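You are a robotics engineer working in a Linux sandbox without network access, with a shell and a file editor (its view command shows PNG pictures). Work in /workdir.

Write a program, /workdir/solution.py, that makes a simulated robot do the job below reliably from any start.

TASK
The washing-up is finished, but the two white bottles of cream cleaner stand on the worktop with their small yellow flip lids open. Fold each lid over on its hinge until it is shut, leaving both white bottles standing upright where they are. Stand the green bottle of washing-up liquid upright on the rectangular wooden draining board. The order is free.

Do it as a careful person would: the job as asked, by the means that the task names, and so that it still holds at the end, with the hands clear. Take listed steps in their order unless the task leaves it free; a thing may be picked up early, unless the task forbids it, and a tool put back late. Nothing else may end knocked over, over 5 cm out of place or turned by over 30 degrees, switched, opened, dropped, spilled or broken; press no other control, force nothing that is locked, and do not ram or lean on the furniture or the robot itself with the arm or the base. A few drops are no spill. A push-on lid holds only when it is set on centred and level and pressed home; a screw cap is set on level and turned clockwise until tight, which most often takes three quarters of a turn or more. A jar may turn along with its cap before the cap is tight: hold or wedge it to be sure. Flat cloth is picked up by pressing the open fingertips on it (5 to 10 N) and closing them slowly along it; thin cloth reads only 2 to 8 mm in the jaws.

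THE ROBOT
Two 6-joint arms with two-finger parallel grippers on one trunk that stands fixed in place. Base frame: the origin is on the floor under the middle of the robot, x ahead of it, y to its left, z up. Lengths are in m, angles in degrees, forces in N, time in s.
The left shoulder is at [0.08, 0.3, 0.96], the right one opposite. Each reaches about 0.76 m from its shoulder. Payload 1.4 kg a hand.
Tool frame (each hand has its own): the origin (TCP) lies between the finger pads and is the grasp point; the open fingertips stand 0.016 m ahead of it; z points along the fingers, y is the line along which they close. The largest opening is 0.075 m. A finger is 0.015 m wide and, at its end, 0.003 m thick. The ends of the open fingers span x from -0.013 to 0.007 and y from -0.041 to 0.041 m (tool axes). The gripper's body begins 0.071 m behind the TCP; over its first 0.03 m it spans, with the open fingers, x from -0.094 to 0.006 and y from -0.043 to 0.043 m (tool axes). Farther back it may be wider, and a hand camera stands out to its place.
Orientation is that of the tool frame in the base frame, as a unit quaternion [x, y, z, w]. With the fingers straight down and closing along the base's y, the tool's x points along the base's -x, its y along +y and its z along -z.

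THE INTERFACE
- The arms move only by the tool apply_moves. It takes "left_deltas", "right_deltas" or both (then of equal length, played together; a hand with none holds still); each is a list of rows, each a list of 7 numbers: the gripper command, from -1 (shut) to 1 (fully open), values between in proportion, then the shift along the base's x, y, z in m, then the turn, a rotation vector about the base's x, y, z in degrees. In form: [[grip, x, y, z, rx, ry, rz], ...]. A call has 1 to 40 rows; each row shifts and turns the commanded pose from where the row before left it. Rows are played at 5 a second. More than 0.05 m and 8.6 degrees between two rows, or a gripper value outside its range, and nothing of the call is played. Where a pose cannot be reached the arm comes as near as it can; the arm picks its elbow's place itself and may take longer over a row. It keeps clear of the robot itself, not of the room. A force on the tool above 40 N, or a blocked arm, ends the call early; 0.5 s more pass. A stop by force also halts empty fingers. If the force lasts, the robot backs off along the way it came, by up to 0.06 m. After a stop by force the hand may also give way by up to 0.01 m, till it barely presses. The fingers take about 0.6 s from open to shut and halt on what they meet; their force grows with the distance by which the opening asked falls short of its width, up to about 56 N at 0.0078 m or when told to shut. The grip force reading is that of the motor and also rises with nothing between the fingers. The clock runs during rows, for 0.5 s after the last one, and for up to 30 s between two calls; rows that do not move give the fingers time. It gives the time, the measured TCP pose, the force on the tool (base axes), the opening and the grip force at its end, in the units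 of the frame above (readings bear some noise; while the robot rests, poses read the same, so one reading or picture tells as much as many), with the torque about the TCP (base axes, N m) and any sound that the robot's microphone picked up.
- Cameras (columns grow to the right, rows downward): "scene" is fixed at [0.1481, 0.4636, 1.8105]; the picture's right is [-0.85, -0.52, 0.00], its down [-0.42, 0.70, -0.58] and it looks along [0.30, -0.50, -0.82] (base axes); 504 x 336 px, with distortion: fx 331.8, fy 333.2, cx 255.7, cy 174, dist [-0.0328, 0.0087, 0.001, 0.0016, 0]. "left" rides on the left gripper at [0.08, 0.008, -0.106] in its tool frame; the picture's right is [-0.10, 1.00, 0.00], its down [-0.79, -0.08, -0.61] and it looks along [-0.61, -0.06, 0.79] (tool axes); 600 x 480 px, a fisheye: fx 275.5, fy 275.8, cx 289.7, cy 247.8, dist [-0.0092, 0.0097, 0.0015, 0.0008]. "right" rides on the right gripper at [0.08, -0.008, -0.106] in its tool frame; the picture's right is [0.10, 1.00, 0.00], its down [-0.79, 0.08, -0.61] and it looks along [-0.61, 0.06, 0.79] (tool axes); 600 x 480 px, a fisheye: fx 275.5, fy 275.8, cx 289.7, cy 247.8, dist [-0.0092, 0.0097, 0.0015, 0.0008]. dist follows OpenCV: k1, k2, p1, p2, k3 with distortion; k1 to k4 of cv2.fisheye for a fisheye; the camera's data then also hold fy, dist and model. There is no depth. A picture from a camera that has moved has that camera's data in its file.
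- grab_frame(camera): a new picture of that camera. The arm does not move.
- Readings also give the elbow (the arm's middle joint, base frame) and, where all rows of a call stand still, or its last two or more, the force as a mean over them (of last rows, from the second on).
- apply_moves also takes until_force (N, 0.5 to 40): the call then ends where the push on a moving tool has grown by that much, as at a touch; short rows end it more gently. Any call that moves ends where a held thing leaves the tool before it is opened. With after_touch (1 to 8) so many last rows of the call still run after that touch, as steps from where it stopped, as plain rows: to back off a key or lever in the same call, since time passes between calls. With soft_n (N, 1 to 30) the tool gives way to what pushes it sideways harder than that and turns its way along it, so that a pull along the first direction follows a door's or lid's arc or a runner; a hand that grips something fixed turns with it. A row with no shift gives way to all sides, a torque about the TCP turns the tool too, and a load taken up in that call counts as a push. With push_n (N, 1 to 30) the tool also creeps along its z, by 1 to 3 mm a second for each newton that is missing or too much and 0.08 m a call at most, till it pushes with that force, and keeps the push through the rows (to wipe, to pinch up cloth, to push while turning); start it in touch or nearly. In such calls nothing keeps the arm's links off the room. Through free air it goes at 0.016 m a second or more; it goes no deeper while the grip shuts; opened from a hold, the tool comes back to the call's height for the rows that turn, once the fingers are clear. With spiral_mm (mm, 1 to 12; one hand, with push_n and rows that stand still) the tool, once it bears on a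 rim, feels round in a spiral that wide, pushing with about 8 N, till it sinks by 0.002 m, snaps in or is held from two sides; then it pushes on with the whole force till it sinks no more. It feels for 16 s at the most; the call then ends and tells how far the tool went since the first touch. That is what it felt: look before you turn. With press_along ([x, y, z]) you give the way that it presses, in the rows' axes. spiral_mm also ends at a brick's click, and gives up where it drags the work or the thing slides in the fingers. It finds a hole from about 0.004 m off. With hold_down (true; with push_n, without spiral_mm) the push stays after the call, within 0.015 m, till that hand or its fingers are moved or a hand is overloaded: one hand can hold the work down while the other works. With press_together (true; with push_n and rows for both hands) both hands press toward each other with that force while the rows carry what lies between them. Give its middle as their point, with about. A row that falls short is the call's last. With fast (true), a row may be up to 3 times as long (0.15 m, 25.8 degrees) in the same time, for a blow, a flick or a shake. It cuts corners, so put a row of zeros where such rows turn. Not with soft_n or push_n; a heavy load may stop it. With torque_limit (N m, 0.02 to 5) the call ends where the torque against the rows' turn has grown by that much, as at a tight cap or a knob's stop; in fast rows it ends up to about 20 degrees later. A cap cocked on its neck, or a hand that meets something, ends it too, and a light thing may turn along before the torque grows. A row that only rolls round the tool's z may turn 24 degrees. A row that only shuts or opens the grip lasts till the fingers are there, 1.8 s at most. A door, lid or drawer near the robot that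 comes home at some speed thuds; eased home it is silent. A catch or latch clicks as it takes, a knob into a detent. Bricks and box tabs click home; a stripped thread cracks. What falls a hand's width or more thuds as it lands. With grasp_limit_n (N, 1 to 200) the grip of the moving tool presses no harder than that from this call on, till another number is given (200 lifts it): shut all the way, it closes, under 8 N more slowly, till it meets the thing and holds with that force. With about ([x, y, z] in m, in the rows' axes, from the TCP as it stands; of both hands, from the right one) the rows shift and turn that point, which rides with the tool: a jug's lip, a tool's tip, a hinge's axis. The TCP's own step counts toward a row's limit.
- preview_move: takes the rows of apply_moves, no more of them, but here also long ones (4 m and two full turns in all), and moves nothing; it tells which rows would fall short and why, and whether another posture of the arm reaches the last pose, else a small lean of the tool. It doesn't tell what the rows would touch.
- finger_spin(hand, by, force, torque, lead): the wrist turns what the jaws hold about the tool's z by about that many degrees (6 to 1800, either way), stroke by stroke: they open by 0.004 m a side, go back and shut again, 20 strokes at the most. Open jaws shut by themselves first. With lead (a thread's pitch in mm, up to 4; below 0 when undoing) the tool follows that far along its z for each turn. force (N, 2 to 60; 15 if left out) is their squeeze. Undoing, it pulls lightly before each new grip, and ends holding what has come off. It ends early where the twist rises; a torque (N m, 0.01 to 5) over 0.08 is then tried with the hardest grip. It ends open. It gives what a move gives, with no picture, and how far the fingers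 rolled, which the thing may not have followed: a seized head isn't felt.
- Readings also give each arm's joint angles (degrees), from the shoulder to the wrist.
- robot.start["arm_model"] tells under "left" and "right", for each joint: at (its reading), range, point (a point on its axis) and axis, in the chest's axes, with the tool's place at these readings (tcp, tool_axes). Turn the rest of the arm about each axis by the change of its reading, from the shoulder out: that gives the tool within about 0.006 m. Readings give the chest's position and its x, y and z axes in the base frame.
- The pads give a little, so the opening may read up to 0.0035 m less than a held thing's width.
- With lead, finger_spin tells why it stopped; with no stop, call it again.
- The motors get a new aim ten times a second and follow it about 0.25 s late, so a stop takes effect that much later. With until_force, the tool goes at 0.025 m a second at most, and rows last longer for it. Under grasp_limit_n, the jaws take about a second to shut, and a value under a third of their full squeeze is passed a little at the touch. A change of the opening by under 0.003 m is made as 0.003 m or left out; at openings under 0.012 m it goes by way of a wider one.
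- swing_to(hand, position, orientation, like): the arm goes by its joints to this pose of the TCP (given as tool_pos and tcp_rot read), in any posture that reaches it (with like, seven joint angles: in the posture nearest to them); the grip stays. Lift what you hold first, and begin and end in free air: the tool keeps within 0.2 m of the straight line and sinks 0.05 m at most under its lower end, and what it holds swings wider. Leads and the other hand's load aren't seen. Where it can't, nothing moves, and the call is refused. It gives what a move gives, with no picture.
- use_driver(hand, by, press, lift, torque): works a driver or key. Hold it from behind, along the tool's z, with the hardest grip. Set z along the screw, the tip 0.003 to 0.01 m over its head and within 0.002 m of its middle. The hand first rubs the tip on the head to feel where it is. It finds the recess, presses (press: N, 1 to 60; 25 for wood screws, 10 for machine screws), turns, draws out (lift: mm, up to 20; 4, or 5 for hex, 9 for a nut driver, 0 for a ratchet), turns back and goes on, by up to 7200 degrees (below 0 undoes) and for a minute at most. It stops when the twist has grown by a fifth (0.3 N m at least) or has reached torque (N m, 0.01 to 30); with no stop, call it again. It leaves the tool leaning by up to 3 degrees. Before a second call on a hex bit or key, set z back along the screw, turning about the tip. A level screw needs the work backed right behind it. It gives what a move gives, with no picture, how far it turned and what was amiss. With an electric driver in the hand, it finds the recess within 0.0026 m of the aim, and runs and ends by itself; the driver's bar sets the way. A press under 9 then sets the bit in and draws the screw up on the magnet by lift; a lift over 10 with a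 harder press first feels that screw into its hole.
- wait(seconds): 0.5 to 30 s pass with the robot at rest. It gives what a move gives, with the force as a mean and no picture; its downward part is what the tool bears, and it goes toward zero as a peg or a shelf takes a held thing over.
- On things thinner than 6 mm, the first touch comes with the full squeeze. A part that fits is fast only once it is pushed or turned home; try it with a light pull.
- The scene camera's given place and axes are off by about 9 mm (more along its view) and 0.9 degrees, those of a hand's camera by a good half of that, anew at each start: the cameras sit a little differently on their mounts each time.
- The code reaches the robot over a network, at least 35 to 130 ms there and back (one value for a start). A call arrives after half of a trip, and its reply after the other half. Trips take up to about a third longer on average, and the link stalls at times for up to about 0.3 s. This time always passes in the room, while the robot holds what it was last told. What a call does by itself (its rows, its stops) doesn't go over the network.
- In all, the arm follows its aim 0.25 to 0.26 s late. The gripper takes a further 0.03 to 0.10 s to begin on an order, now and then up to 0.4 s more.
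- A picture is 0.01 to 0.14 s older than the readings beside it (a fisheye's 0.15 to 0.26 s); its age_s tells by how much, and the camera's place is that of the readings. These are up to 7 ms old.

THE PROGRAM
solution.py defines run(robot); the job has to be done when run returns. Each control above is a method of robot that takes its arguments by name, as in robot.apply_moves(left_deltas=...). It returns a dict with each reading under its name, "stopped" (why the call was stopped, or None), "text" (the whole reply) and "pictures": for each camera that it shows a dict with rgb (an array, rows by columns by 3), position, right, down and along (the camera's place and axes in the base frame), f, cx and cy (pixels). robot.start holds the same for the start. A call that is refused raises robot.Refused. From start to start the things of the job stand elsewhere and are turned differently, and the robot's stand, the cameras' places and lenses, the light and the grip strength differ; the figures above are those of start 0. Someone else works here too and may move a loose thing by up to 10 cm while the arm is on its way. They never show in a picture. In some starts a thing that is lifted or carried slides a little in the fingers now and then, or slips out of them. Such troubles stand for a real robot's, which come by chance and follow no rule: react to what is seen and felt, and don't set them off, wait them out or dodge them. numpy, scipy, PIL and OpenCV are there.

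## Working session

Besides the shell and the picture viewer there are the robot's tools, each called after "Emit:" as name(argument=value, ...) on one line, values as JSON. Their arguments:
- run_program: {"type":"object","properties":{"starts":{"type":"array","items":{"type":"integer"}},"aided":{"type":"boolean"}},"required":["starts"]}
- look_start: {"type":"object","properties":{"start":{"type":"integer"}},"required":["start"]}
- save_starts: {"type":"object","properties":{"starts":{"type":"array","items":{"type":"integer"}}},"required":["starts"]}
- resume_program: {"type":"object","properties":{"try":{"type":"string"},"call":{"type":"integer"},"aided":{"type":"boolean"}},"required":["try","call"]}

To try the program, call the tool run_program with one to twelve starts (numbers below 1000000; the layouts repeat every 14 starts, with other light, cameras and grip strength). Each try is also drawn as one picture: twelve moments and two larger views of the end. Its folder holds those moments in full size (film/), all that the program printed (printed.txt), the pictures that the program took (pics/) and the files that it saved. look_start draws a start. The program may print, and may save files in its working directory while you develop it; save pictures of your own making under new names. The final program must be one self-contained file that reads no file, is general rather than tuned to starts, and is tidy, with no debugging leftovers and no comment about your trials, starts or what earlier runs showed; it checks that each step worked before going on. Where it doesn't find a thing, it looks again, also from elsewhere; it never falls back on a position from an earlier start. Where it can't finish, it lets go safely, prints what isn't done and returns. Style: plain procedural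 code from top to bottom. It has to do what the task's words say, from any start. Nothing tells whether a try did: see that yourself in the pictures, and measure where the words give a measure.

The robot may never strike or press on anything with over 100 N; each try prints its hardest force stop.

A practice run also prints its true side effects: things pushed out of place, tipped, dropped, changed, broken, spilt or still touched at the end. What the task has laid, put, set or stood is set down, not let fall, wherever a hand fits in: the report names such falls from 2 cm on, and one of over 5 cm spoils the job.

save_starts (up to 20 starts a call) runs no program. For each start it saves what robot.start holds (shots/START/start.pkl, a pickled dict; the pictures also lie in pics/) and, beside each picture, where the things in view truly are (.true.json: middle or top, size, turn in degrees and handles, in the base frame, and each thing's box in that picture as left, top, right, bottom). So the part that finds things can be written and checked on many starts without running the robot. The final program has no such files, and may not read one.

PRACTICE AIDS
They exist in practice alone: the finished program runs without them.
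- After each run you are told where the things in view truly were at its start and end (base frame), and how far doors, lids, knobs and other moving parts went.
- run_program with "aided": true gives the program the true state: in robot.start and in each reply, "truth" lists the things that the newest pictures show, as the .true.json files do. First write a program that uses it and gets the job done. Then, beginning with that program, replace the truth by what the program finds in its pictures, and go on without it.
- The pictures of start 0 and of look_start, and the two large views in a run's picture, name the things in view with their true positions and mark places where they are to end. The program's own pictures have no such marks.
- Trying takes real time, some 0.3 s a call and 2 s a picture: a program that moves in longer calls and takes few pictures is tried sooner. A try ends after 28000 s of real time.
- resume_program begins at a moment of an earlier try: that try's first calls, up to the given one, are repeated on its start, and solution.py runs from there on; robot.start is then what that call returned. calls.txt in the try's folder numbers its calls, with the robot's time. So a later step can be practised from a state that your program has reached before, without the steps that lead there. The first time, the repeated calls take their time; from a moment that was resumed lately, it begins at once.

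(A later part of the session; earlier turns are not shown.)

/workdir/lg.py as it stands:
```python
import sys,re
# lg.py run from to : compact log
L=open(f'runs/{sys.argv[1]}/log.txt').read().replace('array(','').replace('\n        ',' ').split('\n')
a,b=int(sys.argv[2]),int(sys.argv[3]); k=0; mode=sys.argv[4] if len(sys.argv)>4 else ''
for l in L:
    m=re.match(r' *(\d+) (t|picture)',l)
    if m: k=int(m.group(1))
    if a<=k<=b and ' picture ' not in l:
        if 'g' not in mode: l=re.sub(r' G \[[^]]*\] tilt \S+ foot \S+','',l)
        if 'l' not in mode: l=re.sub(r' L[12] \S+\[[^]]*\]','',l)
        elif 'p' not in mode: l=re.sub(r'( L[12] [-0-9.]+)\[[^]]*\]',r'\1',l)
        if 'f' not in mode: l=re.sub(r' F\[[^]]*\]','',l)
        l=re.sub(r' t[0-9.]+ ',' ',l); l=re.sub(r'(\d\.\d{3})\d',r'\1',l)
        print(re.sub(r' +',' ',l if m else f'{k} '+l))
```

Emit:
run_program(starts=[59,73,58,60,64,66,67,68,69,70,71,75])

```text
start 59: the program ran to its end; ended at 119 s after 83 calls; force stops 0; side effects: none; picture: runs/028_start59/film.png
truly, at the start (base frame, m): cream cleaner flip lid middle [0.517, 0.264, 1.122], turned to 120.0 degrees (shut 0.0, open 150.0); second cream cleaner flip lid middle [0.497, 0.064, 1.122], turned to 120.0 degrees (shut 0.0, open 150.0); washing-up liquid middle [0.521, -0.265, 1.012], turned -9.0 degrees; draining board middle [0.75, 0.004, 0.91], turned -90.0 degrees; cream cleaner middle [0.55, 0.264, 1.003], turned 90.0 degrees; magnetic card middle [0.457, -0.398, 1.13], turned -180.0 degrees; cream cleaner middle [0.53, 0.064, 1.003], turned 90.0 degrees; magnetic card middle [0.541, -0.398, 1.135], turned 180.0 degrees; end top drawer middle [0.61, -0.077, 0.735], slid to 0.0 (shut 0.0, open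 0.4); sink cupboard right door middle [0.423, 0.398, 0.481], turned to 0.0 degrees (shut 0.0, open 100.0)
truly, at the end (base frame, m): cream cleaner flip lid middle [0.55, 0.264, 1.11], turned to -0.0 degrees (shut 0.0, open 150.0); second cream cleaner flip lid middle [0.53, 0.064, 1.11], turned to -0.0 degrees (shut 0.0, open 150.0); washing-up liquid middle [0.735, -0.127, 1.032], turned 3.0 degrees; draining board middle [0.75, 0.004, 0.91], turned -90.0 degrees; magnetic card middle [0.457, -0.398, 1.13], turned -180.0 degrees; magnetic note pad middle [0.476, -0.398, 1.291], turned -180.0 degrees; magnetic card middle [0.541, -0.398, 1.135], turned 180.0 degrees; cream cleaner middle [0.55, 0.264, 1.003], turned 90.0 degrees; magnetic card middle [0.445, -0.398, 1.425], turned -180.0 degrees; cream cleaner middle [0.53, 0.064, 1.003], turned 90.0 degrees; magnetic landscape picture middle [0.618, -0.398, 1.274], turned -180.0 degrees; magnetic card middle [0.458, -0.398, 1.506], turned -180.0 degrees; magnetic card middle [0.702, -0.398, 1.121], turned 180.0 degrees
truly, parts that move: cream cleaner flip lid turns from 0 (shut) to 150 (open) degrees: 120 at the start, -0 to 120 on the way, -0 at the end; second cream cleaner flip lid turns from 0 (shut) to 150 (open) degrees: 120 at the start, -0 to 120 on the way, -0 at the end; end top drawer slides from 0 (shut) to 400 (open) mm: 0 at the start, 0 to 0 on the way, 0 at the end; sink cupboard right door turns from 0 (shut) to 100 (open) degrees: 0 at the start, 0 to 0 on the way, 0 at the end; worktop light switch turns from -10 (shut) to 10 (open) degrees: 10 at the start, 10 to 10 on the way, 10 at the end

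start 73: the program ran to its end; ended at 129 s after 88 calls; force stops 0; side effects: none; picture: runs/028_start73/film.png
truly, at the start (base frame, m): cream cleaner flip lid middle [0.517, 0.264, 1.122], turned to 120.0 degrees (shut 0.0, open 150.0); second cream cleaner flip lid middle [0.497, 0.064, 1.122], turned to 120.0 degrees (shut 0.0, open 150.0); washing-up liquid middle [0.521, -0.265, 1.012], turned -9.0 degrees; draining board middle [0.75, 0.004, 0.91], turned -90.0 degrees; cream cleaner middle [0.55, 0.264, 1.003], turned 90.0 degrees; magnetic card middle [0.457, -0.398, 1.13], turned -180.0 degrees; cream cleaner middle [0.53, 0.064, 1.003], turned 90.0 degrees; magnetic card middle [0.541, -0.398, 1.135], turned 180.0 degrees; end top drawer middle [0.61, -0.077, 0.735], slid to 0.0 (shut 0.0, open 0.4); sink cupboard right door middle [0.423, 0.398, 0.481], turned to 0.0 degrees (shut 0.0, open 100.0)
truly, at the end (base frame, m): cream cleaner flip lid middle [0.55, 0.264, 1.11], turned to -0.0 degrees (shut 0.0, open 150.0); second cream cleaner flip lid middle [0.53, 0.064, 1.11], turned to -0.0 degrees (shut 0.0, open 150.0); washing-up liquid middle [0.738, -0.114, 1.033], turned 3.0 degrees; draining board middle [0.75, 0.004, 0.91], turned -90.0 degrees; magnetic card middle [0.457, -0.398, 1.13], turned -180.0 degrees; magnetic note pad middle [0.476, -0.398, 1.291], turned -180.0 degrees; magnetic card middle [0.541, -0.398, 1.135], turned 180.0 degrees; cream cleaner middle [0.55, 0.264, 1.003], turned 90.0 degrees; magnetic card middle [0.445, -0.398, 1.425], turned -180.0 degrees; cream cleaner middle [0.53, 0.064, 1.003], turned 90.0 degrees; magnetic landscape picture middle [0.618, -0.398, 1.274], turned -180.0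 degrees; magnetic card middle [0.458, -0.398, 1.506], turned -180.0 degrees
truly, parts that move: cream cleaner flip lid turns from 0 (shut) to 150 (open) degrees: 120 at the start, -0 to 120 on the way, -0 at the end; second cream cleaner flip lid turns from 0 (shut) to 150 (open) degrees: 120 at the start, -0 to 120 on the way, -0 at the end; end top drawer slides from 0 (shut) to 400 (open) mm: 0 at the start, 0 to 0 on the way, 0 at the end; sink cupboard right door turns from 0 (shut) to 100 (open) degrees: 0 at the start, 0 to 0 on the way, 0 at the end; worktop light switch turns from -10 (shut) to 10 (open) degrees: 10 at the start, 10 to 10 on the way, 10 at the end

start 58: the program ran to its end; ended at 110 s after 79 calls; force stops 0; side effects: none; picture: runs/028_start58/film.png
truly, at the start (base frame, m): cream cleaner flip lid middle [0.517, 0.047, 1.122], turned to 120.0 degrees (shut 0.0, open 150.0); second cream cleaner flip lid middle [0.497, -0.153, 1.122], turned to 120.0 degrees (shut 0.0, open 150.0); washing-up liquid middle [0.54, -0.318, 1.012], turned 2.0 degrees; draining board middle [0.75, -0.213, 0.91], turned -90.0 degrees; cream cleaner middle [0.53, -0.153, 1.003], turned 90.0 degrees; magnetic card middle [0.457, -0.498, 1.13], turned -180.0 degrees; end top drawer middle [0.61, -0.177, 0.735], slid to 0.0 (shut 0.0, open 0.4); cream cleaner middle [0.55, 0.047, 1.003], turned 90.0 degrees; magnetic card middle [0.541, -0.498, 1.135], turned 180.0 degrees; sink cupboard right door middle [0.423, 0.298, 0.481], turned to 0.0 degrees (shut 0.0, open 100.0)
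truly, at the end (base frame, m): cream cleaner flip lid middle [0.55, 0.047, 1.11], turned to -0.0 degrees (shut 0.0, open 150.0); second cream cleaner flip lid middle [0.53, -0.153, 1.11], turned to -0.0 degrees (shut 0.0, open 150.0); washing-up liquid middle [0.754, -0.31, 1.032], turned 3.0 degrees; draining board middle [0.75, -0.213, 0.91], turned -90.0 degrees; magnetic card middle [0.457, -0.498, 1.13], turned -180.0 degrees; cream cleaner middle [0.53, -0.153, 1.003], turned 90.0 degrees; magnetic note pad middle [0.476, -0.498, 1.291], turned -180.0 degrees; magnetic card middle [0.541, -0.498, 1.135], turned 180.0 degrees; cream cleaner middle [0.55, 0.047, 1.003], turned 90.0 degrees; magnetic card middle [0.445, -0.498, 1.425], turned -180.0 degrees; magnetic landscape picture middle [0.618, -0.498, 1.274], turned -180.0 degrees
truly, parts that move: cream cleaner flip lid turns from 0 (shut) to 150 (open) degrees: 120 at the start, -0 to 120 on the way, -0 at the end; second cream cleaner flip lid turns from 0 (shut) to 150 (open) degrees: 120 at the start, -0 to 120 on the way, -0 at the end; end top drawer slides from 0 (shut) to 400 (open) mm: 0 at the start, 0 to 0 on the way, 0 at the end; sink cupboard right door turns from 0 (shut) to 100 (open) degrees: 0 at the start, 0 to 0 on the way, 0 at the end; worktop light switch turns from -10 (shut) to 10 (open) degrees: 10 at the start, 10 to 10 on the way, 10 at the end

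start 60: the program ran to its end; ended at 142 s after 102 calls; force stops 0; side effects: none; picture: runs/028_start60/film.png
truly, at the start (base frame, m): cream cleaner flip lid middle [0.517, 0.141, 1.122], turned to 120.0 degrees (shut 0.0, open 150.0); second cream cleaner flip lid middle [0.497, -0.059, 1.122], turned to 120.0 degrees (shut 0.0, open 150.0); washing-up liquid middle [0.514, -0.214, 1.012], turned -156.0 degrees; draining board middle [0.75, -0.119, 0.91], turned -90.0 degrees; magnetic card middle [0.457, -0.398, 1.13], turned -180.0 degrees; cream cleaner middle [0.55, 0.141, 1.003], turned 90.0 degrees; cream cleaner middle [0.53, -0.059, 1.003], turned 90.0 degrees; magnetic card middle [0.541, -0.398, 1.135], turned 180.0 degrees; end top drawer middle [0.61, -0.077, 0.735], slid to 0.0 (shut 0.0, open 0.4); sink cupboard right door middle [0.423, 0.398, 0.481], turned to 0.0 degrees (shut 0.0, open 100.0)
truly, at the end (base frame, m): cream cleaner flip lid middle [0.55, 0.141, 1.11], turned to -0.0 degrees (shut 0.0, open 150.0); second cream cleaner flip lid middle [0.53, -0.059, 1.11], turned to 0.0 degrees (shut 0.0, open 150.0); washing-up liquid middle [0.742, -0.214, 1.033], turned -159.0 degrees; draining board middle [0.75, -0.119, 0.91], turned -90.0 degrees; magnetic card middle [0.457, -0.398, 1.13], turned -180.0 degrees; magnetic note pad middle [0.476, -0.398, 1.291], turned -180.0 degrees; magnetic card middle [0.541, -0.398, 1.135], turned 180.0 degrees; cream cleaner middle [0.55, 0.141, 1.003], turned 90.0 degrees; magnetic card middle [0.445, -0.398, 1.425], turned -180.0 degrees; cream cleaner middle [0.53, -0.059, 1.003], turned 90.0 degrees; magnetic landscape picture middle [0.618, -0.398, 1.274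], turned -180.0 degrees; magnetic card middle [0.458, -0.398, 1.506], turned -180.0 degrees
truly, parts that move: cream cleaner flip lid turns from 0 (shut) to 150 (open) degrees: 120 at the start, -0 to 120 on the way, -0 at the end; second cream cleaner flip lid turns from 0 (shut) to 150 (open) degrees: 120 at the start, 0 to 120 on the way, 0 at the end; end top drawer slides from 0 (shut) to 400 (open) mm: 0 at the start, 0 to 0 on the way, 0 at the end; sink cupboard right door turns from 0 (shut) to 100 (open) degrees: 0 at the start, 0 to 0 on the way, 0 at the end; microwave timer turns from 0 (shut) to 280 (open) degrees: 0 at the start, 0 to 0 on the way, 0 at the end; worktop light switch turns from -10 (shut) to 10 (open) degrees: 10 at the start, 10 to 10 on the way, 10 at the end

start 64: the program ran to its end; ended at 173 s after 119 calls; force stops 0; side effects: cream cleaner tipped; cutlery drainer was pushed out of place; fork was pushed out of place; cream cleaner was pushed out of place; picture: runs/028_start64/film.png
truly, at the start (base frame, m): cream cleaner flip lid middle [0.5, 0.27, 1.122], turned to 120.0 degrees (shut 0.0, open 150.0); second cream cleaner flip lid middle [0.48, 0.07, 1.122], turned to 120.0 degrees (shut 0.0, open 150.0); washing-up liquid middle [0.405, -0.195, 1.012], turned -48.0 degrees; draining board middle [0.733, 0.01, 0.91], turned -90.0 degrees; magnetic card middle [0.491, -0.448, 1.135], turned 180.0 degrees; magnetic card middle [0.407, -0.448, 1.13], turned -180.0 degrees; magnetic card middle [0.652, -0.448, 1.121], turned 180.0 degrees; magnetic landscape picture middle [0.568, -0.448, 1.274], turned -180.0 degrees; magnetic note pad middle [0.426, -0.448, 1.291], turned -180.0 degrees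; cream cleaner middle [0.533, 0.27, 1.003], turned 90.0 degrees; end top drawer middle [0.56, -0.127, 0.735], slid to 0.0 (shut 0.0, open 0.4); magnetic card middle [0.781, -0.448, 1.222], turned -180.0 degrees; cream cleaner middle [0.513, 0.07, 1.003], turned 90.0 degrees; magnetic card middle [0.719, -0.448, 1.369], turned 180.0 degrees; magnetic card middle [0.788, -0.448, 1.326], turned 180.0 degrees; pastry brush middle [0.734, 0.077, 1.05], turned -67.0 degrees
truly, at the end (base frame, m): cream cleaner flip lid middle [0.759, 0.254, 0.962], turned to 149.4 degrees (shut 0.0, open 150.0); second cream cleaner flip lid middle [0.513, 0.07, 1.11], turned to -0.0 degrees (shut 0.0, open 150.0); washing-up liquid middle [0.711, -0.104, 1.032], turned -48.0 degrees; draining board middle [0.733, 0.01, 0.91], turned -90.0 degrees; magnetic card middle [0.407, -0.448, 1.13], turned -180.0 degrees; magnetic note pad middle [0.426, -0.448, 1.291], turned -180.0 degrees; magnetic card middle [0.491, -0.448, 1.135], turned 180.0 degrees; cream cleaner middle [0.513, 0.07, 1.003], turned 90.0 degrees; magnetic card middle [0.395, -0.448, 1.425], turned -180.0 degrees; magnetic landscape picture middle [0.568, -0.448, 1.274], turned -180.0 degrees; magnetic card middle [0.652, -0.448, 1.121], turned 180.0 degrees; cream cleaner middle [0.648, 0.263, 0.923], turned 86.0 degrees; magnetic card middle [0.408, -0.448, 1.506], turned -180.0 degrees
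truly, parts that move: cream cleaner flip lid turns from 0 (shut) to 150 (open) degrees: 120 at the start, 110.4 to 149.4 on the way, 149.4 at the end; second cream cleaner flip lid turns from 0 (shut) to 150 (open) degrees: 120 at the start, -0 to 120 on the way, -0 at the end; end top drawer slides from 0 (shut) to 400 (open) mm: 0 at the start, 0 to 0 on the way, 0 at the end; microwave timer turns from 0 (shut) to 280 (open) degrees: 0 at the start, 0 to 0 on the way, 0 at the end; worktop light switch turns from -10 (shut) to 10 (open) degrees: 10 at the start, 10 to 10 on the way, 10 at the end

start 66: the program ran to its end; ended at 112 s after 72 calls; force stops 0; side effects: none; picture: runs/028_start66/film.png
truly, at the start (base frame, m): cream cleaner flip lid middle [0.517, 0.149, 1.122], turned to 120.0 degrees (shut 0.0, open 150.0); second cream cleaner flip lid middle [0.497, -0.051, 1.122], turned to 120.0 degrees (shut 0.0, open 150.0); washing-up liquid middle [0.412, -0.22, 1.012], turned 46.0 degrees; draining board middle [0.75, -0.111, 0.91], turned -90.0 degrees; magnetic card middle [0.457, -0.398, 1.13], turned -180.0 degrees; magnetic card middle [0.541, -0.398, 1.135], turned 180.0 degrees; magnetic card middle [0.702, -0.398, 1.121], turned 180.0 degrees; cream cleaner middle [0.53, -0.051, 1.003], turned 90.0 degrees; magnetic note pad middle [0.476, -0.398, 1.291], turned -180.0 degrees; magnetic landscape picture middle [0.618, -0.398, 1.274], turned -180.0 degrees; cream cleaner middle [0.55, 0.149, 1.003], turned 90.0 degrees; wooden spatula middle [0.702, -0.004, 1.056], turned 164.0 degrees; pastry brush middle [0.751, -0.044, 1.05], turned -67.0 degrees; enamel jug middle [0.706, -0.031, 1.02], turned -148.0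 degrees; end top drawer middle [0.61, -0.077, 0.735], slid to 0.0 (shut 0.0, open 0.4); magnetic card middle [0.831, -0.398, 1.222], turned -180.0 degrees
truly, at the end (base frame, m): cream cleaner flip lid middle [0.55, 0.149, 1.11], turned to -0.0 degrees (shut 0.0, open 150.0); second cream cleaner flip lid middle [0.53, -0.051, 1.11], turned to -0.0 degrees (shut 0.0, open 150.0); washing-up liquid middle [0.737, -0.219, 1.033], turned 40.0 degrees; draining board middle [0.75, -0.111, 0.91], turned -90.0 degrees; magnetic card middle [0.457, -0.398, 1.13], turned -180.0 degrees; magnetic note pad middle [0.476, -0.398, 1.291], turned -180.0 degrees; magnetic card middle [0.541, -0.398, 1.135], turned 180.0 degrees; cream cleaner middle [0.55, 0.149, 1.003], turned 90.0 degrees; magnetic card middle [0.445, -0.398, 1.425], turned -180.0 degrees; cream cleaner middle [0.53, -0.051, 1.003], turned 90.0 degrees; magnetic landscape picture middle [0.618, -0.398, 1.274], turned -180.0 degrees; magnetic card middle [0.458, -0.398, 1.506], turned -180.0 degrees
truly, parts that move: cream cleaner flip lid turns from 0 (shut) to 150 (open) degrees: 120 at the start, -0 to 120 on the way, -0 at the end; second cream cleaner flip lid turns from 0 (shut) to 150 (open) degrees: 120 at the start, -0 to 120 on the way, -0 at the end; end top drawer slides from 0 (shut) to 400 (open) mm: 0 at the start, 0 to 0 on the way, 0 at the end; sink cupboard right door turns from 0 (shut) to 100 (open) degrees: 0 at the start, 0 to 0 on the way, 0 at the end; microwave timer turns from 0 (shut) to 280 (open) degrees: 0 at the start, 0 to 0 on the way, 0 at the end; worktop light switch turns from -10 (shut) to 10 (open) degrees: 10 at the start, 10 to 10 on the way, 10 at the end

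start 67: the program ran to its end; ended at 111 s after 76 calls; force stops 0; side effects: none; picture: runs/028_start67/film.png
truly, at the start (base frame, m): cream cleaner flip lid middle [0.517, 0.351, 1.122], turned to 120.0 degrees (shut 0.0, open 150.0); second cream cleaner flip lid middle [0.497, 0.151, 1.122], turned to 120.0 degrees (shut 0.0, open 150.0); washing-up liquid middle [0.497, -0.141, 1.012], turned 98.0 degrees; draining board middle [0.75, 0.091, 0.91], turned -90.0 degrees; cream cleaner middle [0.55, 0.351, 1.003], turned 90.0 degrees; cream cleaner middle [0.53, 0.151, 1.003], turned 90.0 degrees; magnetic card middle [0.457, -0.498, 1.13], turned -180.0 degrees; end top drawer middle [0.61, -0.177, 0.735], slid to 0.0 (shut 0.0, open 0.4); magnetic card middle [0.541, -0.498, 1.135], turned 180.0 degrees; sink cupboard right door middle [0.423, 0.298, 0.481], turned to 0.0 degrees (shut 0.0, open 100.0); wooden spatula middle [0.702, 0.198, 1.056], turned 164.0 degrees
truly, at the end (base frame, m): cream cleaner flip lid middle [0.55, 0.351, 1.11], turned to -0.0 degrees (shut 0.0, open 150.0); second cream cleaner flip lid middle [0.53, 0.151, 1.11], turned to -0.0 degrees (shut 0.0, open 150.0); washing-up liquid middle [0.715, -0.031, 1.033], turned 101.0 degrees; draining board middle [0.75, 0.091, 0.91], turned -90.0 degrees; magnetic card middle [0.457, -0.498, 1.13], turned -180.0 degrees; cream cleaner middle [0.55, 0.351, 1.003], turned 90.0 degrees; cream cleaner middle [0.53, 0.151, 1.003], turned 90.0 degrees; magnetic note pad middle [0.476, -0.498, 1.291], turned -180.0 degrees; magnetic card middle [0.541, -0.498, 1.135], turned 180.0 degrees; magnetic card middle [0.445, -0.498, 1.425], turned -180.0 degrees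; magnetic landscape picture middle [0.618, -0.498, 1.274], turned -180.0 degrees
truly, parts that move: cream cleaner flip lid turns from 0 (shut) to 150 (open) degrees: 120 at the start, -0 to 120 on the way, -0 at the end; second cream cleaner flip lid turns from 0 (shut) to 150 (open) degrees: 120 at the start, 0 to 120 on the way, -0 at the end; end top drawer slides from 0 (shut) to 400 (open) mm: 0 at the start, 0 to 0 on the way, 0 at the end; sink cupboard right door turns from 0 (shut) to 100 (open) degrees: 0 at the start, 0 to 0 on the way, 0 at the end; worktop light switch turns from -10 (shut) to 10 (open) degrees: 10 at the start, 10 to 10 on the way, 10 at the end

start 68: the program ran to its end; ended at 111 s after 75 calls; force stops 0; side effects: none; picture: runs/028_start68/film.png
truly, at the start (base frame, m): cream cleaner flip lid middle [0.517, 0.023, 1.122], turned to 120.0 degrees (shut 0.0, open 150.0); second cream cleaner flip lid middle [0.497, -0.177, 1.122], turned to 120.0 degrees (shut 0.0, open 150.0); washing-up liquid middle [0.437, -0.333, 1.012], turned 117.0 degrees; draining board middle [0.75, -0.237, 0.91], turned -90.0 degrees; cream cleaner middle [0.53, -0.177, 1.003], turned 90.0 degrees; end top drawer middle [0.61, -0.177, 0.735], slid to 0.0 (shut 0.0, open 0.4); cream cleaner middle [0.55, 0.023, 1.003], turned 90.0 degrees; sink cupboard right door middle [0.423, 0.298, 0.481], turned to 0.0 degrees (shut 0.0, open 100.0); wooden spatula middle [0.702, -0.13, 1.056], turned 164.0 degrees
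truly, at the end (base frame, m): cream cleaner flip lid middle [0.55, 0.023, 1.11], turned to -0.0 degrees (shut 0.0, open 150.0); second cream cleaner flip lid middle [0.531, -0.177, 1.11], turned to -0.0 degrees (shut 0.0, open 150.0); washing-up liquid middle [0.715, -0.349, 1.033], turned 117.0 degrees; draining board middle [0.75, -0.237, 0.91], turned -90.0 degrees; magnetic card middle [0.457, -0.498, 1.13], turned -180.0 degrees; cream cleaner middle [0.53, -0.177, 1.003], turned 90.0 degrees; magnetic note pad middle [0.476, -0.498, 1.291], turned -180.0 degrees; magnetic card middle [0.541, -0.498, 1.135], turned 180.0 degrees; magnetic card middle [0.445, -0.498, 1.425], turned -180.0 degrees; cream cleaner middle [0.55, 0.023, 1.003], turned 90.0 degrees; magnetic landscape picture middle [0.618, -0.498, 1.274], turned -180.0 degrees
truly, parts that move: cream cleaner flip lid turns from 0 (shut) to 150 (open) degrees: 120 at the start, -0 to 120 on the way, -0 at the end; second cream cleaner flip lid turns from 0 (shut) to 150 (open) degrees: 120 at the start, -0 to 120 on the way, -0 at the end; end top drawer slides from 0 (shut) to 400 (open) mm: 0 at the start, 0 to 0 on the way, 0 at the end; sink cupboard right door turns from 0 (shut) to 100 (open) degrees: 0 at the start, 0 to 0 on the way, 0 at the end; worktop light switch turns from -10 (shut) to 10 (open) degrees: 10 at the start, 10 to 10 on the way, 10 at the end

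start 69: the program ran to its end; ended at 119 s after 81 calls; force stops 0; side effects: none; picture: runs/028_start69/film.png
truly, at the start (base frame, m): cream cleaner flip lid middle [0.517, 0.087, 1.122], turned to 120.0 degrees (shut 0.0, open 150.0); second cream cleaner flip lid middle [0.497, -0.113, 1.122], turned to 120.0 degrees (shut 0.0, open 150.0); washing-up liquid middle [0.404, -0.269, 1.012], turned -59.0 degrees; draining board middle [0.75, -0.173, 0.91], turned -90.0 degrees; magnetic card middle [0.457, -0.498, 1.13], turned -180.0 degrees; cream cleaner middle [0.55, 0.087, 1.003], turned 90.0 degrees; cream cleaner middle [0.53, -0.113, 1.003], turned 90.0 degrees; magnetic card middle [0.541, -0.498, 1.135], turned 180.0 degrees; end top drawer middle [0.61, -0.177, 0.735], slid to 0.0 (shut 0.0, open 0.4); sink cupboard right door middle [0.423, 0.298, 0.481], turned to 0.0 degrees (shut 0.0, open 100.0)
truly, at the end (base frame, m): cream cleaner flip lid middle [0.55, 0.087, 1.11], turned to -0.0 degrees (shut 0.0, open 150.0); second cream cleaner flip lid middle [0.53, -0.113, 1.11], turned to -0.0 degrees (shut 0.0, open 150.0); washing-up liquid middle [0.726, -0.274, 1.033], turned -62.0 degrees; draining board middle [0.75, -0.173, 0.91], turned -90.0 degrees; magnetic card middle [0.457, -0.498, 1.13], turned -180.0 degrees; magnetic note pad middle [0.476, -0.498, 1.291], turned -180.0 degrees; cream cleaner middle [0.53, -0.113, 1.003], turned 90.0 degrees; magnetic card middle [0.541, -0.498, 1.135], turned 180.0 degrees; cream cleaner middle [0.55, 0.087, 1.003], turned 90.0 degrees; magnetic card middle [0.445, -0.498, 1.425], turned -180.0 degrees; magnetic landscape picture middle [0.618, -0.498, 1.274],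 turned -180.0 degrees
truly, parts that move: cream cleaner flip lid turns from 0 (shut) to 150 (open) degrees: 120 at the start, -0 to 120 on the way, -0 at the end; second cream cleaner flip lid turns from 0 (shut) to 150 (open) degrees: 120 at the start, -0 to 120 on the way, -0 at the end; end top drawer slides from 0 (shut) to 400 (open) mm: 0 at the start, 0 to 0 on the way, 0 at the end; sink cupboard right door turns from 0 (shut) to 100 (open) degrees: 0 at the start, 0 to 0 on the way, 0 at the end; worktop light switch turns from -10 (shut) to 10 (open) degrees: 10 at the start, 10 to 10 on the way, 10 at the end

start 70: the program ran to its end; ended at 107 s after 74 calls; force stops 0; side effects: none; picture: runs/028_start70/film.png
truly, at the start (base frame, m): cream cleaner flip lid middle [0.517, 0.148, 1.122], turned to 120.0 degrees (shut 0.0, open 150.0); second cream cleaner flip lid middle [0.497, -0.052, 1.122], turned to 120.0 degrees (shut 0.0, open 150.0); washing-up liquid middle [0.523, -0.231, 1.012], turned 124.0 degrees; draining board middle [0.75, -0.112, 0.91], turned -90.0 degrees; cream cleaner middle [0.55, 0.148, 1.003], turned 90.0 degrees; end top drawer middle [0.61, -0.377, 0.735], slid to 0.0 (shut 0.0, open 0.4); cream cleaner middle [0.53, -0.052, 1.003], turned 90.0 degrees
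truly, at the end (base frame, m): cream cleaner flip lid middle [0.55, 0.148, 1.11], turned to -0.0 degrees (shut 0.0, open 150.0); second cream cleaner flip lid middle [0.53, -0.052, 1.11], turned to -0.0 degrees (shut 0.0, open 150.0); washing-up liquid middle [0.737, -0.2, 1.033], turned 124.0 degrees; draining board middle [0.75, -0.112, 0.91], turned -90.0 degrees; cream cleaner middle [0.55, 0.148, 1.003], turned 90.0 degrees; cream cleaner middle [0.53, -0.052, 1.003], turned 90.0 degrees
truly, parts that move: cream cleaner flip lid turns from 0 (shut) to 150 (open) degrees: 120 at the start, -0 to 120 on the way, -0 at the end; second cream cleaner flip lid turns from 0 (shut) to 150 (open) degrees: 120 at the start, -0 to 120 on the way, -0 at the end; end top drawer slides from 0 (shut) to 400 (open) mm: 0 at the start, 0 to 0 on the way, 0 at the end; worktop light switch turns from -10 (shut) to 10 (open) degrees: 10 at the start, 10 to 10 on the way, 10 at the end

start 71: the program ran to its end; ended at 109 s after 77 calls; force stops 0; side effects: none; picture: runs/028_start71/film.png
truly, at the start (base frame, m): cream cleaner flip lid middle [0.517, 0.17, 1.122], turned to 120.0 degrees (shut 0.0, open 150.0); second cream cleaner flip lid middle [0.497, -0.03, 1.122], turned to 120.0 degrees (shut 0.0, open 150.0); washing-up liquid middle [0.498, -0.241, 1.012], turned 124.0 degrees; draining board middle [0.75, -0.09, 0.91], turned -90.0 degrees; cream cleaner middle [0.55, 0.17, 1.003], turned 90.0 degrees; end top drawer middle [0.61, -0.277, 0.735], slid to 0.0 (shut 0.0, open 0.4); cream cleaner middle [0.53, -0.03, 1.003], turned 90.0 degrees; magnetic card middle [0.457, -0.598, 1.13], turned -180.0 degrees; sink cupboard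 right door middle [0.423, 0.198, 0.481], turned to 0.0 degrees (shut 0.0, open 100.0)
truly, at the end (base frame, m): cream cleaner flip lid middle [0.55, 0.17, 1.11], turned to -0.0 degrees (shut 0.0, open 150.0); second cream cleaner flip lid middle [0.53, -0.03, 1.11], turned to -0.0 degrees (shut 0.0, open 150.0); washing-up liquid middle [0.683, -0.165, 1.033], turned 123.0 degrees; draining board middle [0.75, -0.09, 0.91], turned -90.0 degrees; cream cleaner middle [0.55, 0.17, 1.003], turned 90.0 degrees; magnetic card middle [0.457, -0.598, 1.13], turned -180.0 degrees; cream cleaner middle [0.53, -0.03, 1.003], turned 90.0 degrees; magnetic note pad middle [0.476, -0.598, 1.291], turned -180.0 degrees; magnetic card middle [0.541, -0.598, 1.135], turned 180.0 degrees
truly, parts that move: cream cleaner flip lid turns from 0 (shut) to 150 (open) degrees: 120 at the start, -0 to 120 on the way, -0 at the end; second cream cleaner flip lid turns from 0 (shut) to 150 (open) degrees: 120 at the start, -0 to 120 on the way, -0 at the end; end top drawer slides from 0 (shut) to 400 (open) mm: 0 at the start, 0 to 0 on the way, 0 at the end; sink cupboard right door turns from 0 (shut) to 100 (open) degrees: 0 at the start, 0 to 0 on the way, 0 at the end; worktop light switch turns from -10 (shut) to 10 (open) degrees: 10 at the start, 10 to 10 on the way, 10 at the end

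start 75: the program ran to its end; ended at 110 s after 75 calls; force stops 0; side effects: none; picture: runs/028_start75/film.png
truly, at the start (base frame, m): cream cleaner flip lid middle [0.517, 0.141, 1.122], turned to 120.0 degrees (shut 0.0, open 150.0); second cream cleaner flip lid middle [0.497, -0.059, 1.122], turned to 120.0 degrees (shut 0.0, open 150.0); washing-up liquid middle [0.506, -0.163, 1.012], turned -82.0 degrees; draining board middle [0.75, -0.119, 0.91], turned -90.0 degrees; cream cleaner middle [0.55, 0.141, 1.003], turned 90.0 degrees; cream cleaner middle [0.53, -0.059, 1.003], turned 90.0 degrees; end top drawer middle [0.61, -0.177, 0.735], slid to 0.0 (shut 0.0, open 0.4); sink cupboard right door middle [0.423, 0.298, 0.481], turned to 0.0 degrees (shut 0.0, open 100.0)
truly, at the end (base frame, m): cream cleaner flip lid middle [0.55, 0.141, 1.11], turned to -0.0 degrees (shut 0.0, open 150.0); second cream cleaner flip lid middle [0.53, -0.059, 1.11], turned to -0.0 degrees (shut 0.0, open 150.0); washing-up liquid middle [0.74, -0.221, 1.032], turned -92.0 degrees; draining board middle [0.75, -0.119, 0.91], turned -90.0 degrees; magnetic card middle [0.457, -0.498, 1.13], turned -180.0 degrees; magnetic note pad middle [0.476, -0.498, 1.291], turned -180.0 degrees; cream cleaner middle [0.55, 0.141, 1.003], turned 90.0 degrees; magnetic card middle [0.541, -0.498, 1.135], turned 180.0 degrees; cream cleaner middle [0.53, -0.059, 1.003], turned 90.0 degrees; magnetic card middle [0.445, -0.498, 1.425], turned -180.0 degrees; magnetic landscape picture middle [0.618, -0.498, 1.274], turned -180.0 degrees
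truly, parts that move: cream cleaner flip lid turns from 0 (shut) to 150 (open) degrees: 120 at the start, -0 to 120 on the way, -0 at the end; second cream cleaner flip lid turns from 0 (shut) to 150 (open) degrees: 120 at the start, -0 to 120 on the way, -0 at the end; end top drawer slides from 0 (shut) to 400 (open) mm: 0 at the start, 0 to 0 on the way, 0 at the end; sink cupboard right door turns from 0 (shut) to 100 (open) degrees: 0 at the start, 0 to 0 on the way, 0 at the end; microwave timer turns from 0 (shut) to 280 (open) degrees: 0 at the start, 0 to 0 on the way, 0 at the end; worktop light switch turns from -10 (shut) to 10 (open) degrees: 10 at the start, 10 to 10 on the way, 10 at the end
```

```bash
cd /workdir; python3 sm.py 028; python3 lg.py 028_start64 28 70 f | cut -c1-170
```

```text
028_start58 mount0.88 S w30 S l-60! r-60! | 
028_start59 S w28 34:nog S l-60 l-75! l-60 l-75! | 
028_start60 S w29 31:nog S l-60! r-60 79:nog S r-60 r-75! | 
028_start64 S w30 34:nog S 46:nocap 49:nocap S l-60! 93:nocap S | 
028_start66 S w30 S l-60! r-60! | 
028_start67 mount0.80 S w29 mount0.82 S l-60! l-60 l-75! | 
028_start68 mount0.77 S w30 mount0.80 31:nog S l-60! r-60 r-75! | 
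028_start69 mount0.79 S w30 mount0.82 31:nog S l-60 l-75! r-60 r-75! | 
028_start70 mount0.85 S w29 mount0.84 S l-60! r-60! | 
028_start71 mount0.88 S w30 mount0.87 32:nog S mount0.77 l-60! r-60 r-75! | 
028_start73 S w28 31:nog S l-60 l-75! l-60 l-75! | 
028_start75 mount0.83 S w30 mount0.83 S mount0.84 mount0.82 l-60! r-60! | 
 28 r n7 g1.00 d[-83 -68 23] r[ -5 38 -16] -> [ 0.272 -0.279 1.131] y0.3 d38.9 r-0.0 F[-1 1 -3] w0.075/0 
 29 r n2 g1.00 d[-2 -1 9] r[ 0 -1 0] -> [ 0.270 -0.28 1.140] y-0.1 d37.8 r0.3 F[ 1 0 -3] w0.075/0 
 33 r n5 g1.00 d[39 80 79] r[0 0 5] -> [ 0.307 -0.199 1.222] y4.8 d37.7 r-0.1 F[ 1 -2 -3] w0.075/0 
34 find_green [ 0.706 -0.124 1.113 0.533 0.125 128.971 ]
34 find_green [ 0.712 -0.114 1.116 -1.578 0.087 121.885]
34 find_green None
34 find_green [ 0.705 -0.120 1.116 0.527 -0.043 125.590]
34 find_whites [[0.55 , 0.264, 1.105]), [0.526, 0.064, 1.105])]
34 find_board ([ 0.728, -0.006, 0.91 ]), [-0.052, -0.998, 0. ]))
 35 r n6 g1.00 d[-38 -81 -82] r[ 0 0 -5] -> [ 0.269 -0.279 1.142] y-0.3 d38.9 r0.0 F[0 2 2] w0.075/0 
 36 l n6 g1.00 d[130 -3 15] r[-3 -9 26] -> [0.398 0.276 1.151] y-4.4 d28.6 r-0.0 F[-1 1 -3] w0.075/0 
37 find_cap [ 0.530 0.267 1.120 1.318 -1.893 -0.865 117.131]
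 38 l n8 g1.00 d[30 37 18] r[ -9 -19 -39] -> [0.430 0.311 1.171] y-43.5 d7.5 r0.1 F[1 0 1] w0.075/0 
39 find_cap [ 0.530 0.274 1.116 4.016 -0.632 -0.479 122.201]
 40 l n4 g-0.95 d[0 0 0] r[0 0 0] -> [0.430 0.311 1.171] y-43.5 d7.4 r0.1 F[ 0 -2 -1] w0.001/0 
 41 l n3 g-0.95 d[ 24 -28 -24] r[0 1 0] -> [0.453 0.285 1.150] y-44.0 d7.7 r0.3 F[1 0 2] w0.001/0 
 42 l n11 g-0.95 d[46 -2 1] r[0 0 0] -> [0.499 0.282 1.149] y-44.1 d8.1 r-0.2 F[-2 0 -3] w0.001/0 
 43 l n7 g-0.95 d[27 1 -2] r[0 0 0] -> [0.525 0.284 1.146] y-44.1 d8.4 r-0.5 F[-5 -1 -2] w0.001/0 
 44 l n4 g-0.95 d[ 2 -1 -11] r[ 0 -1 0] -> [0.529 0.284 1.139] y-43.8 d7.9 r0.3 F[-1 1 2] w0.001/0 
 45 l n3 g-0.95 d[ 0 -3 36] r[0 0 0] -> [0.528 0.280 1.174] y-43.8 d7.7 r0.7 F[-3 0 -2] w0.001/0 
46 find_cap None
 47 l n2 g-0.95 d[1 1 1] r[0 1 0] -> [0.529 0.280 1.173] y-43.9 d8.0 r-0.2 F[-4 -2 -3] w0.001/0 
 48 l n5 g-0.95 d[-101 35 5] r[0 0 0] -> [0.435 0.314 1.179] y-43.8 d8.4 r-0.7 F[3 1 2] w0.001/0 
49 find_cap None
 50 l n7 g-0.95 d[-165 -35 -40] r[18 23 13] -> [0.267 0.283 1.142 ] y-30.2 d37.1 r0.2 F[0 4 3] w0.001/0 
 51 l n4 g1.00 d[0 0 0] r[0 0 0] -> [0.267 0.283 1.141] y-30.4 d37.1 r0.1 F[0 2 2] w0.074/0 
 52 r n2 g1.00 d[ 0 -1 -3] r[ 0 -1 0] -> [ 0.269 -0.280 1.139] y-0.1 d37.7 r0.1 F[0 2 2] w0.075/0 
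 55 l n6 g1.00 d[ 3 -103 78] r[ 0 1 -3] -> [0.268 0.178 1.215] y-33.0 d38.5 r-0.2 F[-1 2 -4] w0.074/0 
 57 l n6 g1.00 d[ 2 102 -75] r[ 0 -1 3] -> [0.269 0.280 1.142] y-30.0 d38.6 r-0.1 F[0 0 2] w0.074/0 
 58 r n5 g1.00 d[40 11 81] r[ 0 0 12] -> [ 0.309 -0.271 1.219] y12.2 d37.3 r-0.1 F[0 3 1] w0.075/0 
59 find_green [ 0.711 -0.126 1.112 0.765 0.066 126.543 ]
59 find_green [ 0.712 -0.114 1.116 -1.362 -0.002 121.404]
59 find_green [ 0.779 -0.162 1.131 0.184 0.028 165.470]
59 find_green [ 0.708 -0.121 1.108 1.128 -0.355 124.788]
59 find_whites [[0.586, 0.124, 1.105]), [0.514, 0.06 , 1.105])]
59 find_board ([ 0.73 , -0.003, 0.91 ]), [-0.052, -0.998, 0. ]))
 60 r n4 g1.00 d[-40 -9 -80] r[ 0 1 -12] -> [ 0.271 -0.280 1.141] y0.3 d38.5 r-0.2 F[ 1 -2 3] w0.075/0 
 61 l n9 g1.00 d[218 -44 12] r[ -7 -8 -19] -> [0.484 0.238 1.151] y-47.6 d27.9 r0.0 F[-4 0 -3] w0.074/0 
62 find_cap [ 0.514 0.063 1.107 1.814 -3.887 0.761 21.557]
 63 l n6 g1.00 d[ -54 -118 4] r[-17 -11 -20] -> [0.435 0.119 1.155] y-67.7 d8.1 r0.0 F[3 1 2] w0.074/0 
64 find_cap [ 0.507 0.066 1.117 0.605 -3.766 -0.501 118.647 ]
 65 l n4 g-0.95 d[0 0 0] r[0 0 0] -> [0.434 0.119 1.154] y-67.8 d7.9 r0.0 F[ 4 -1 1] w0.002/0 
 66 l n3 g-0.95 d[ 2 -38 -11] r[0 0 0] -> [0.432 0.081 1.150] y-68.2 d7.5 r1.0 F[-1 2 1] w0.002/0 
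 67 l n2 g-0.95 d[ 3 0 -6] r[0 1 1] -> [0.436 0.080 1.143] y-67.5 d8.1 r-0.3 F[-2 1 1] w0.002/0 
 68 l n10 g-0.95 d[44 -1 7] r[0 0 0] -> [0.479 0.077 1.149] y-67.4 d8.0 r-0.2 F[-5 0 -2] w0.002/0 
 69 l n7 g-0.95 d[27 2 -1] r[0 0 0] -> [0.506 0.079 1.149] y-67.3 d8.1 r-0.1 F[-4 0 -2] w0.002/0 
 70 l n4 g-0.95 d[ 3 1 -12] r[0 0 0] -> [0.509 0.079 1.142] y-67.5 d7.8 r0.2 F[0 0 2] w0.002/0 
```

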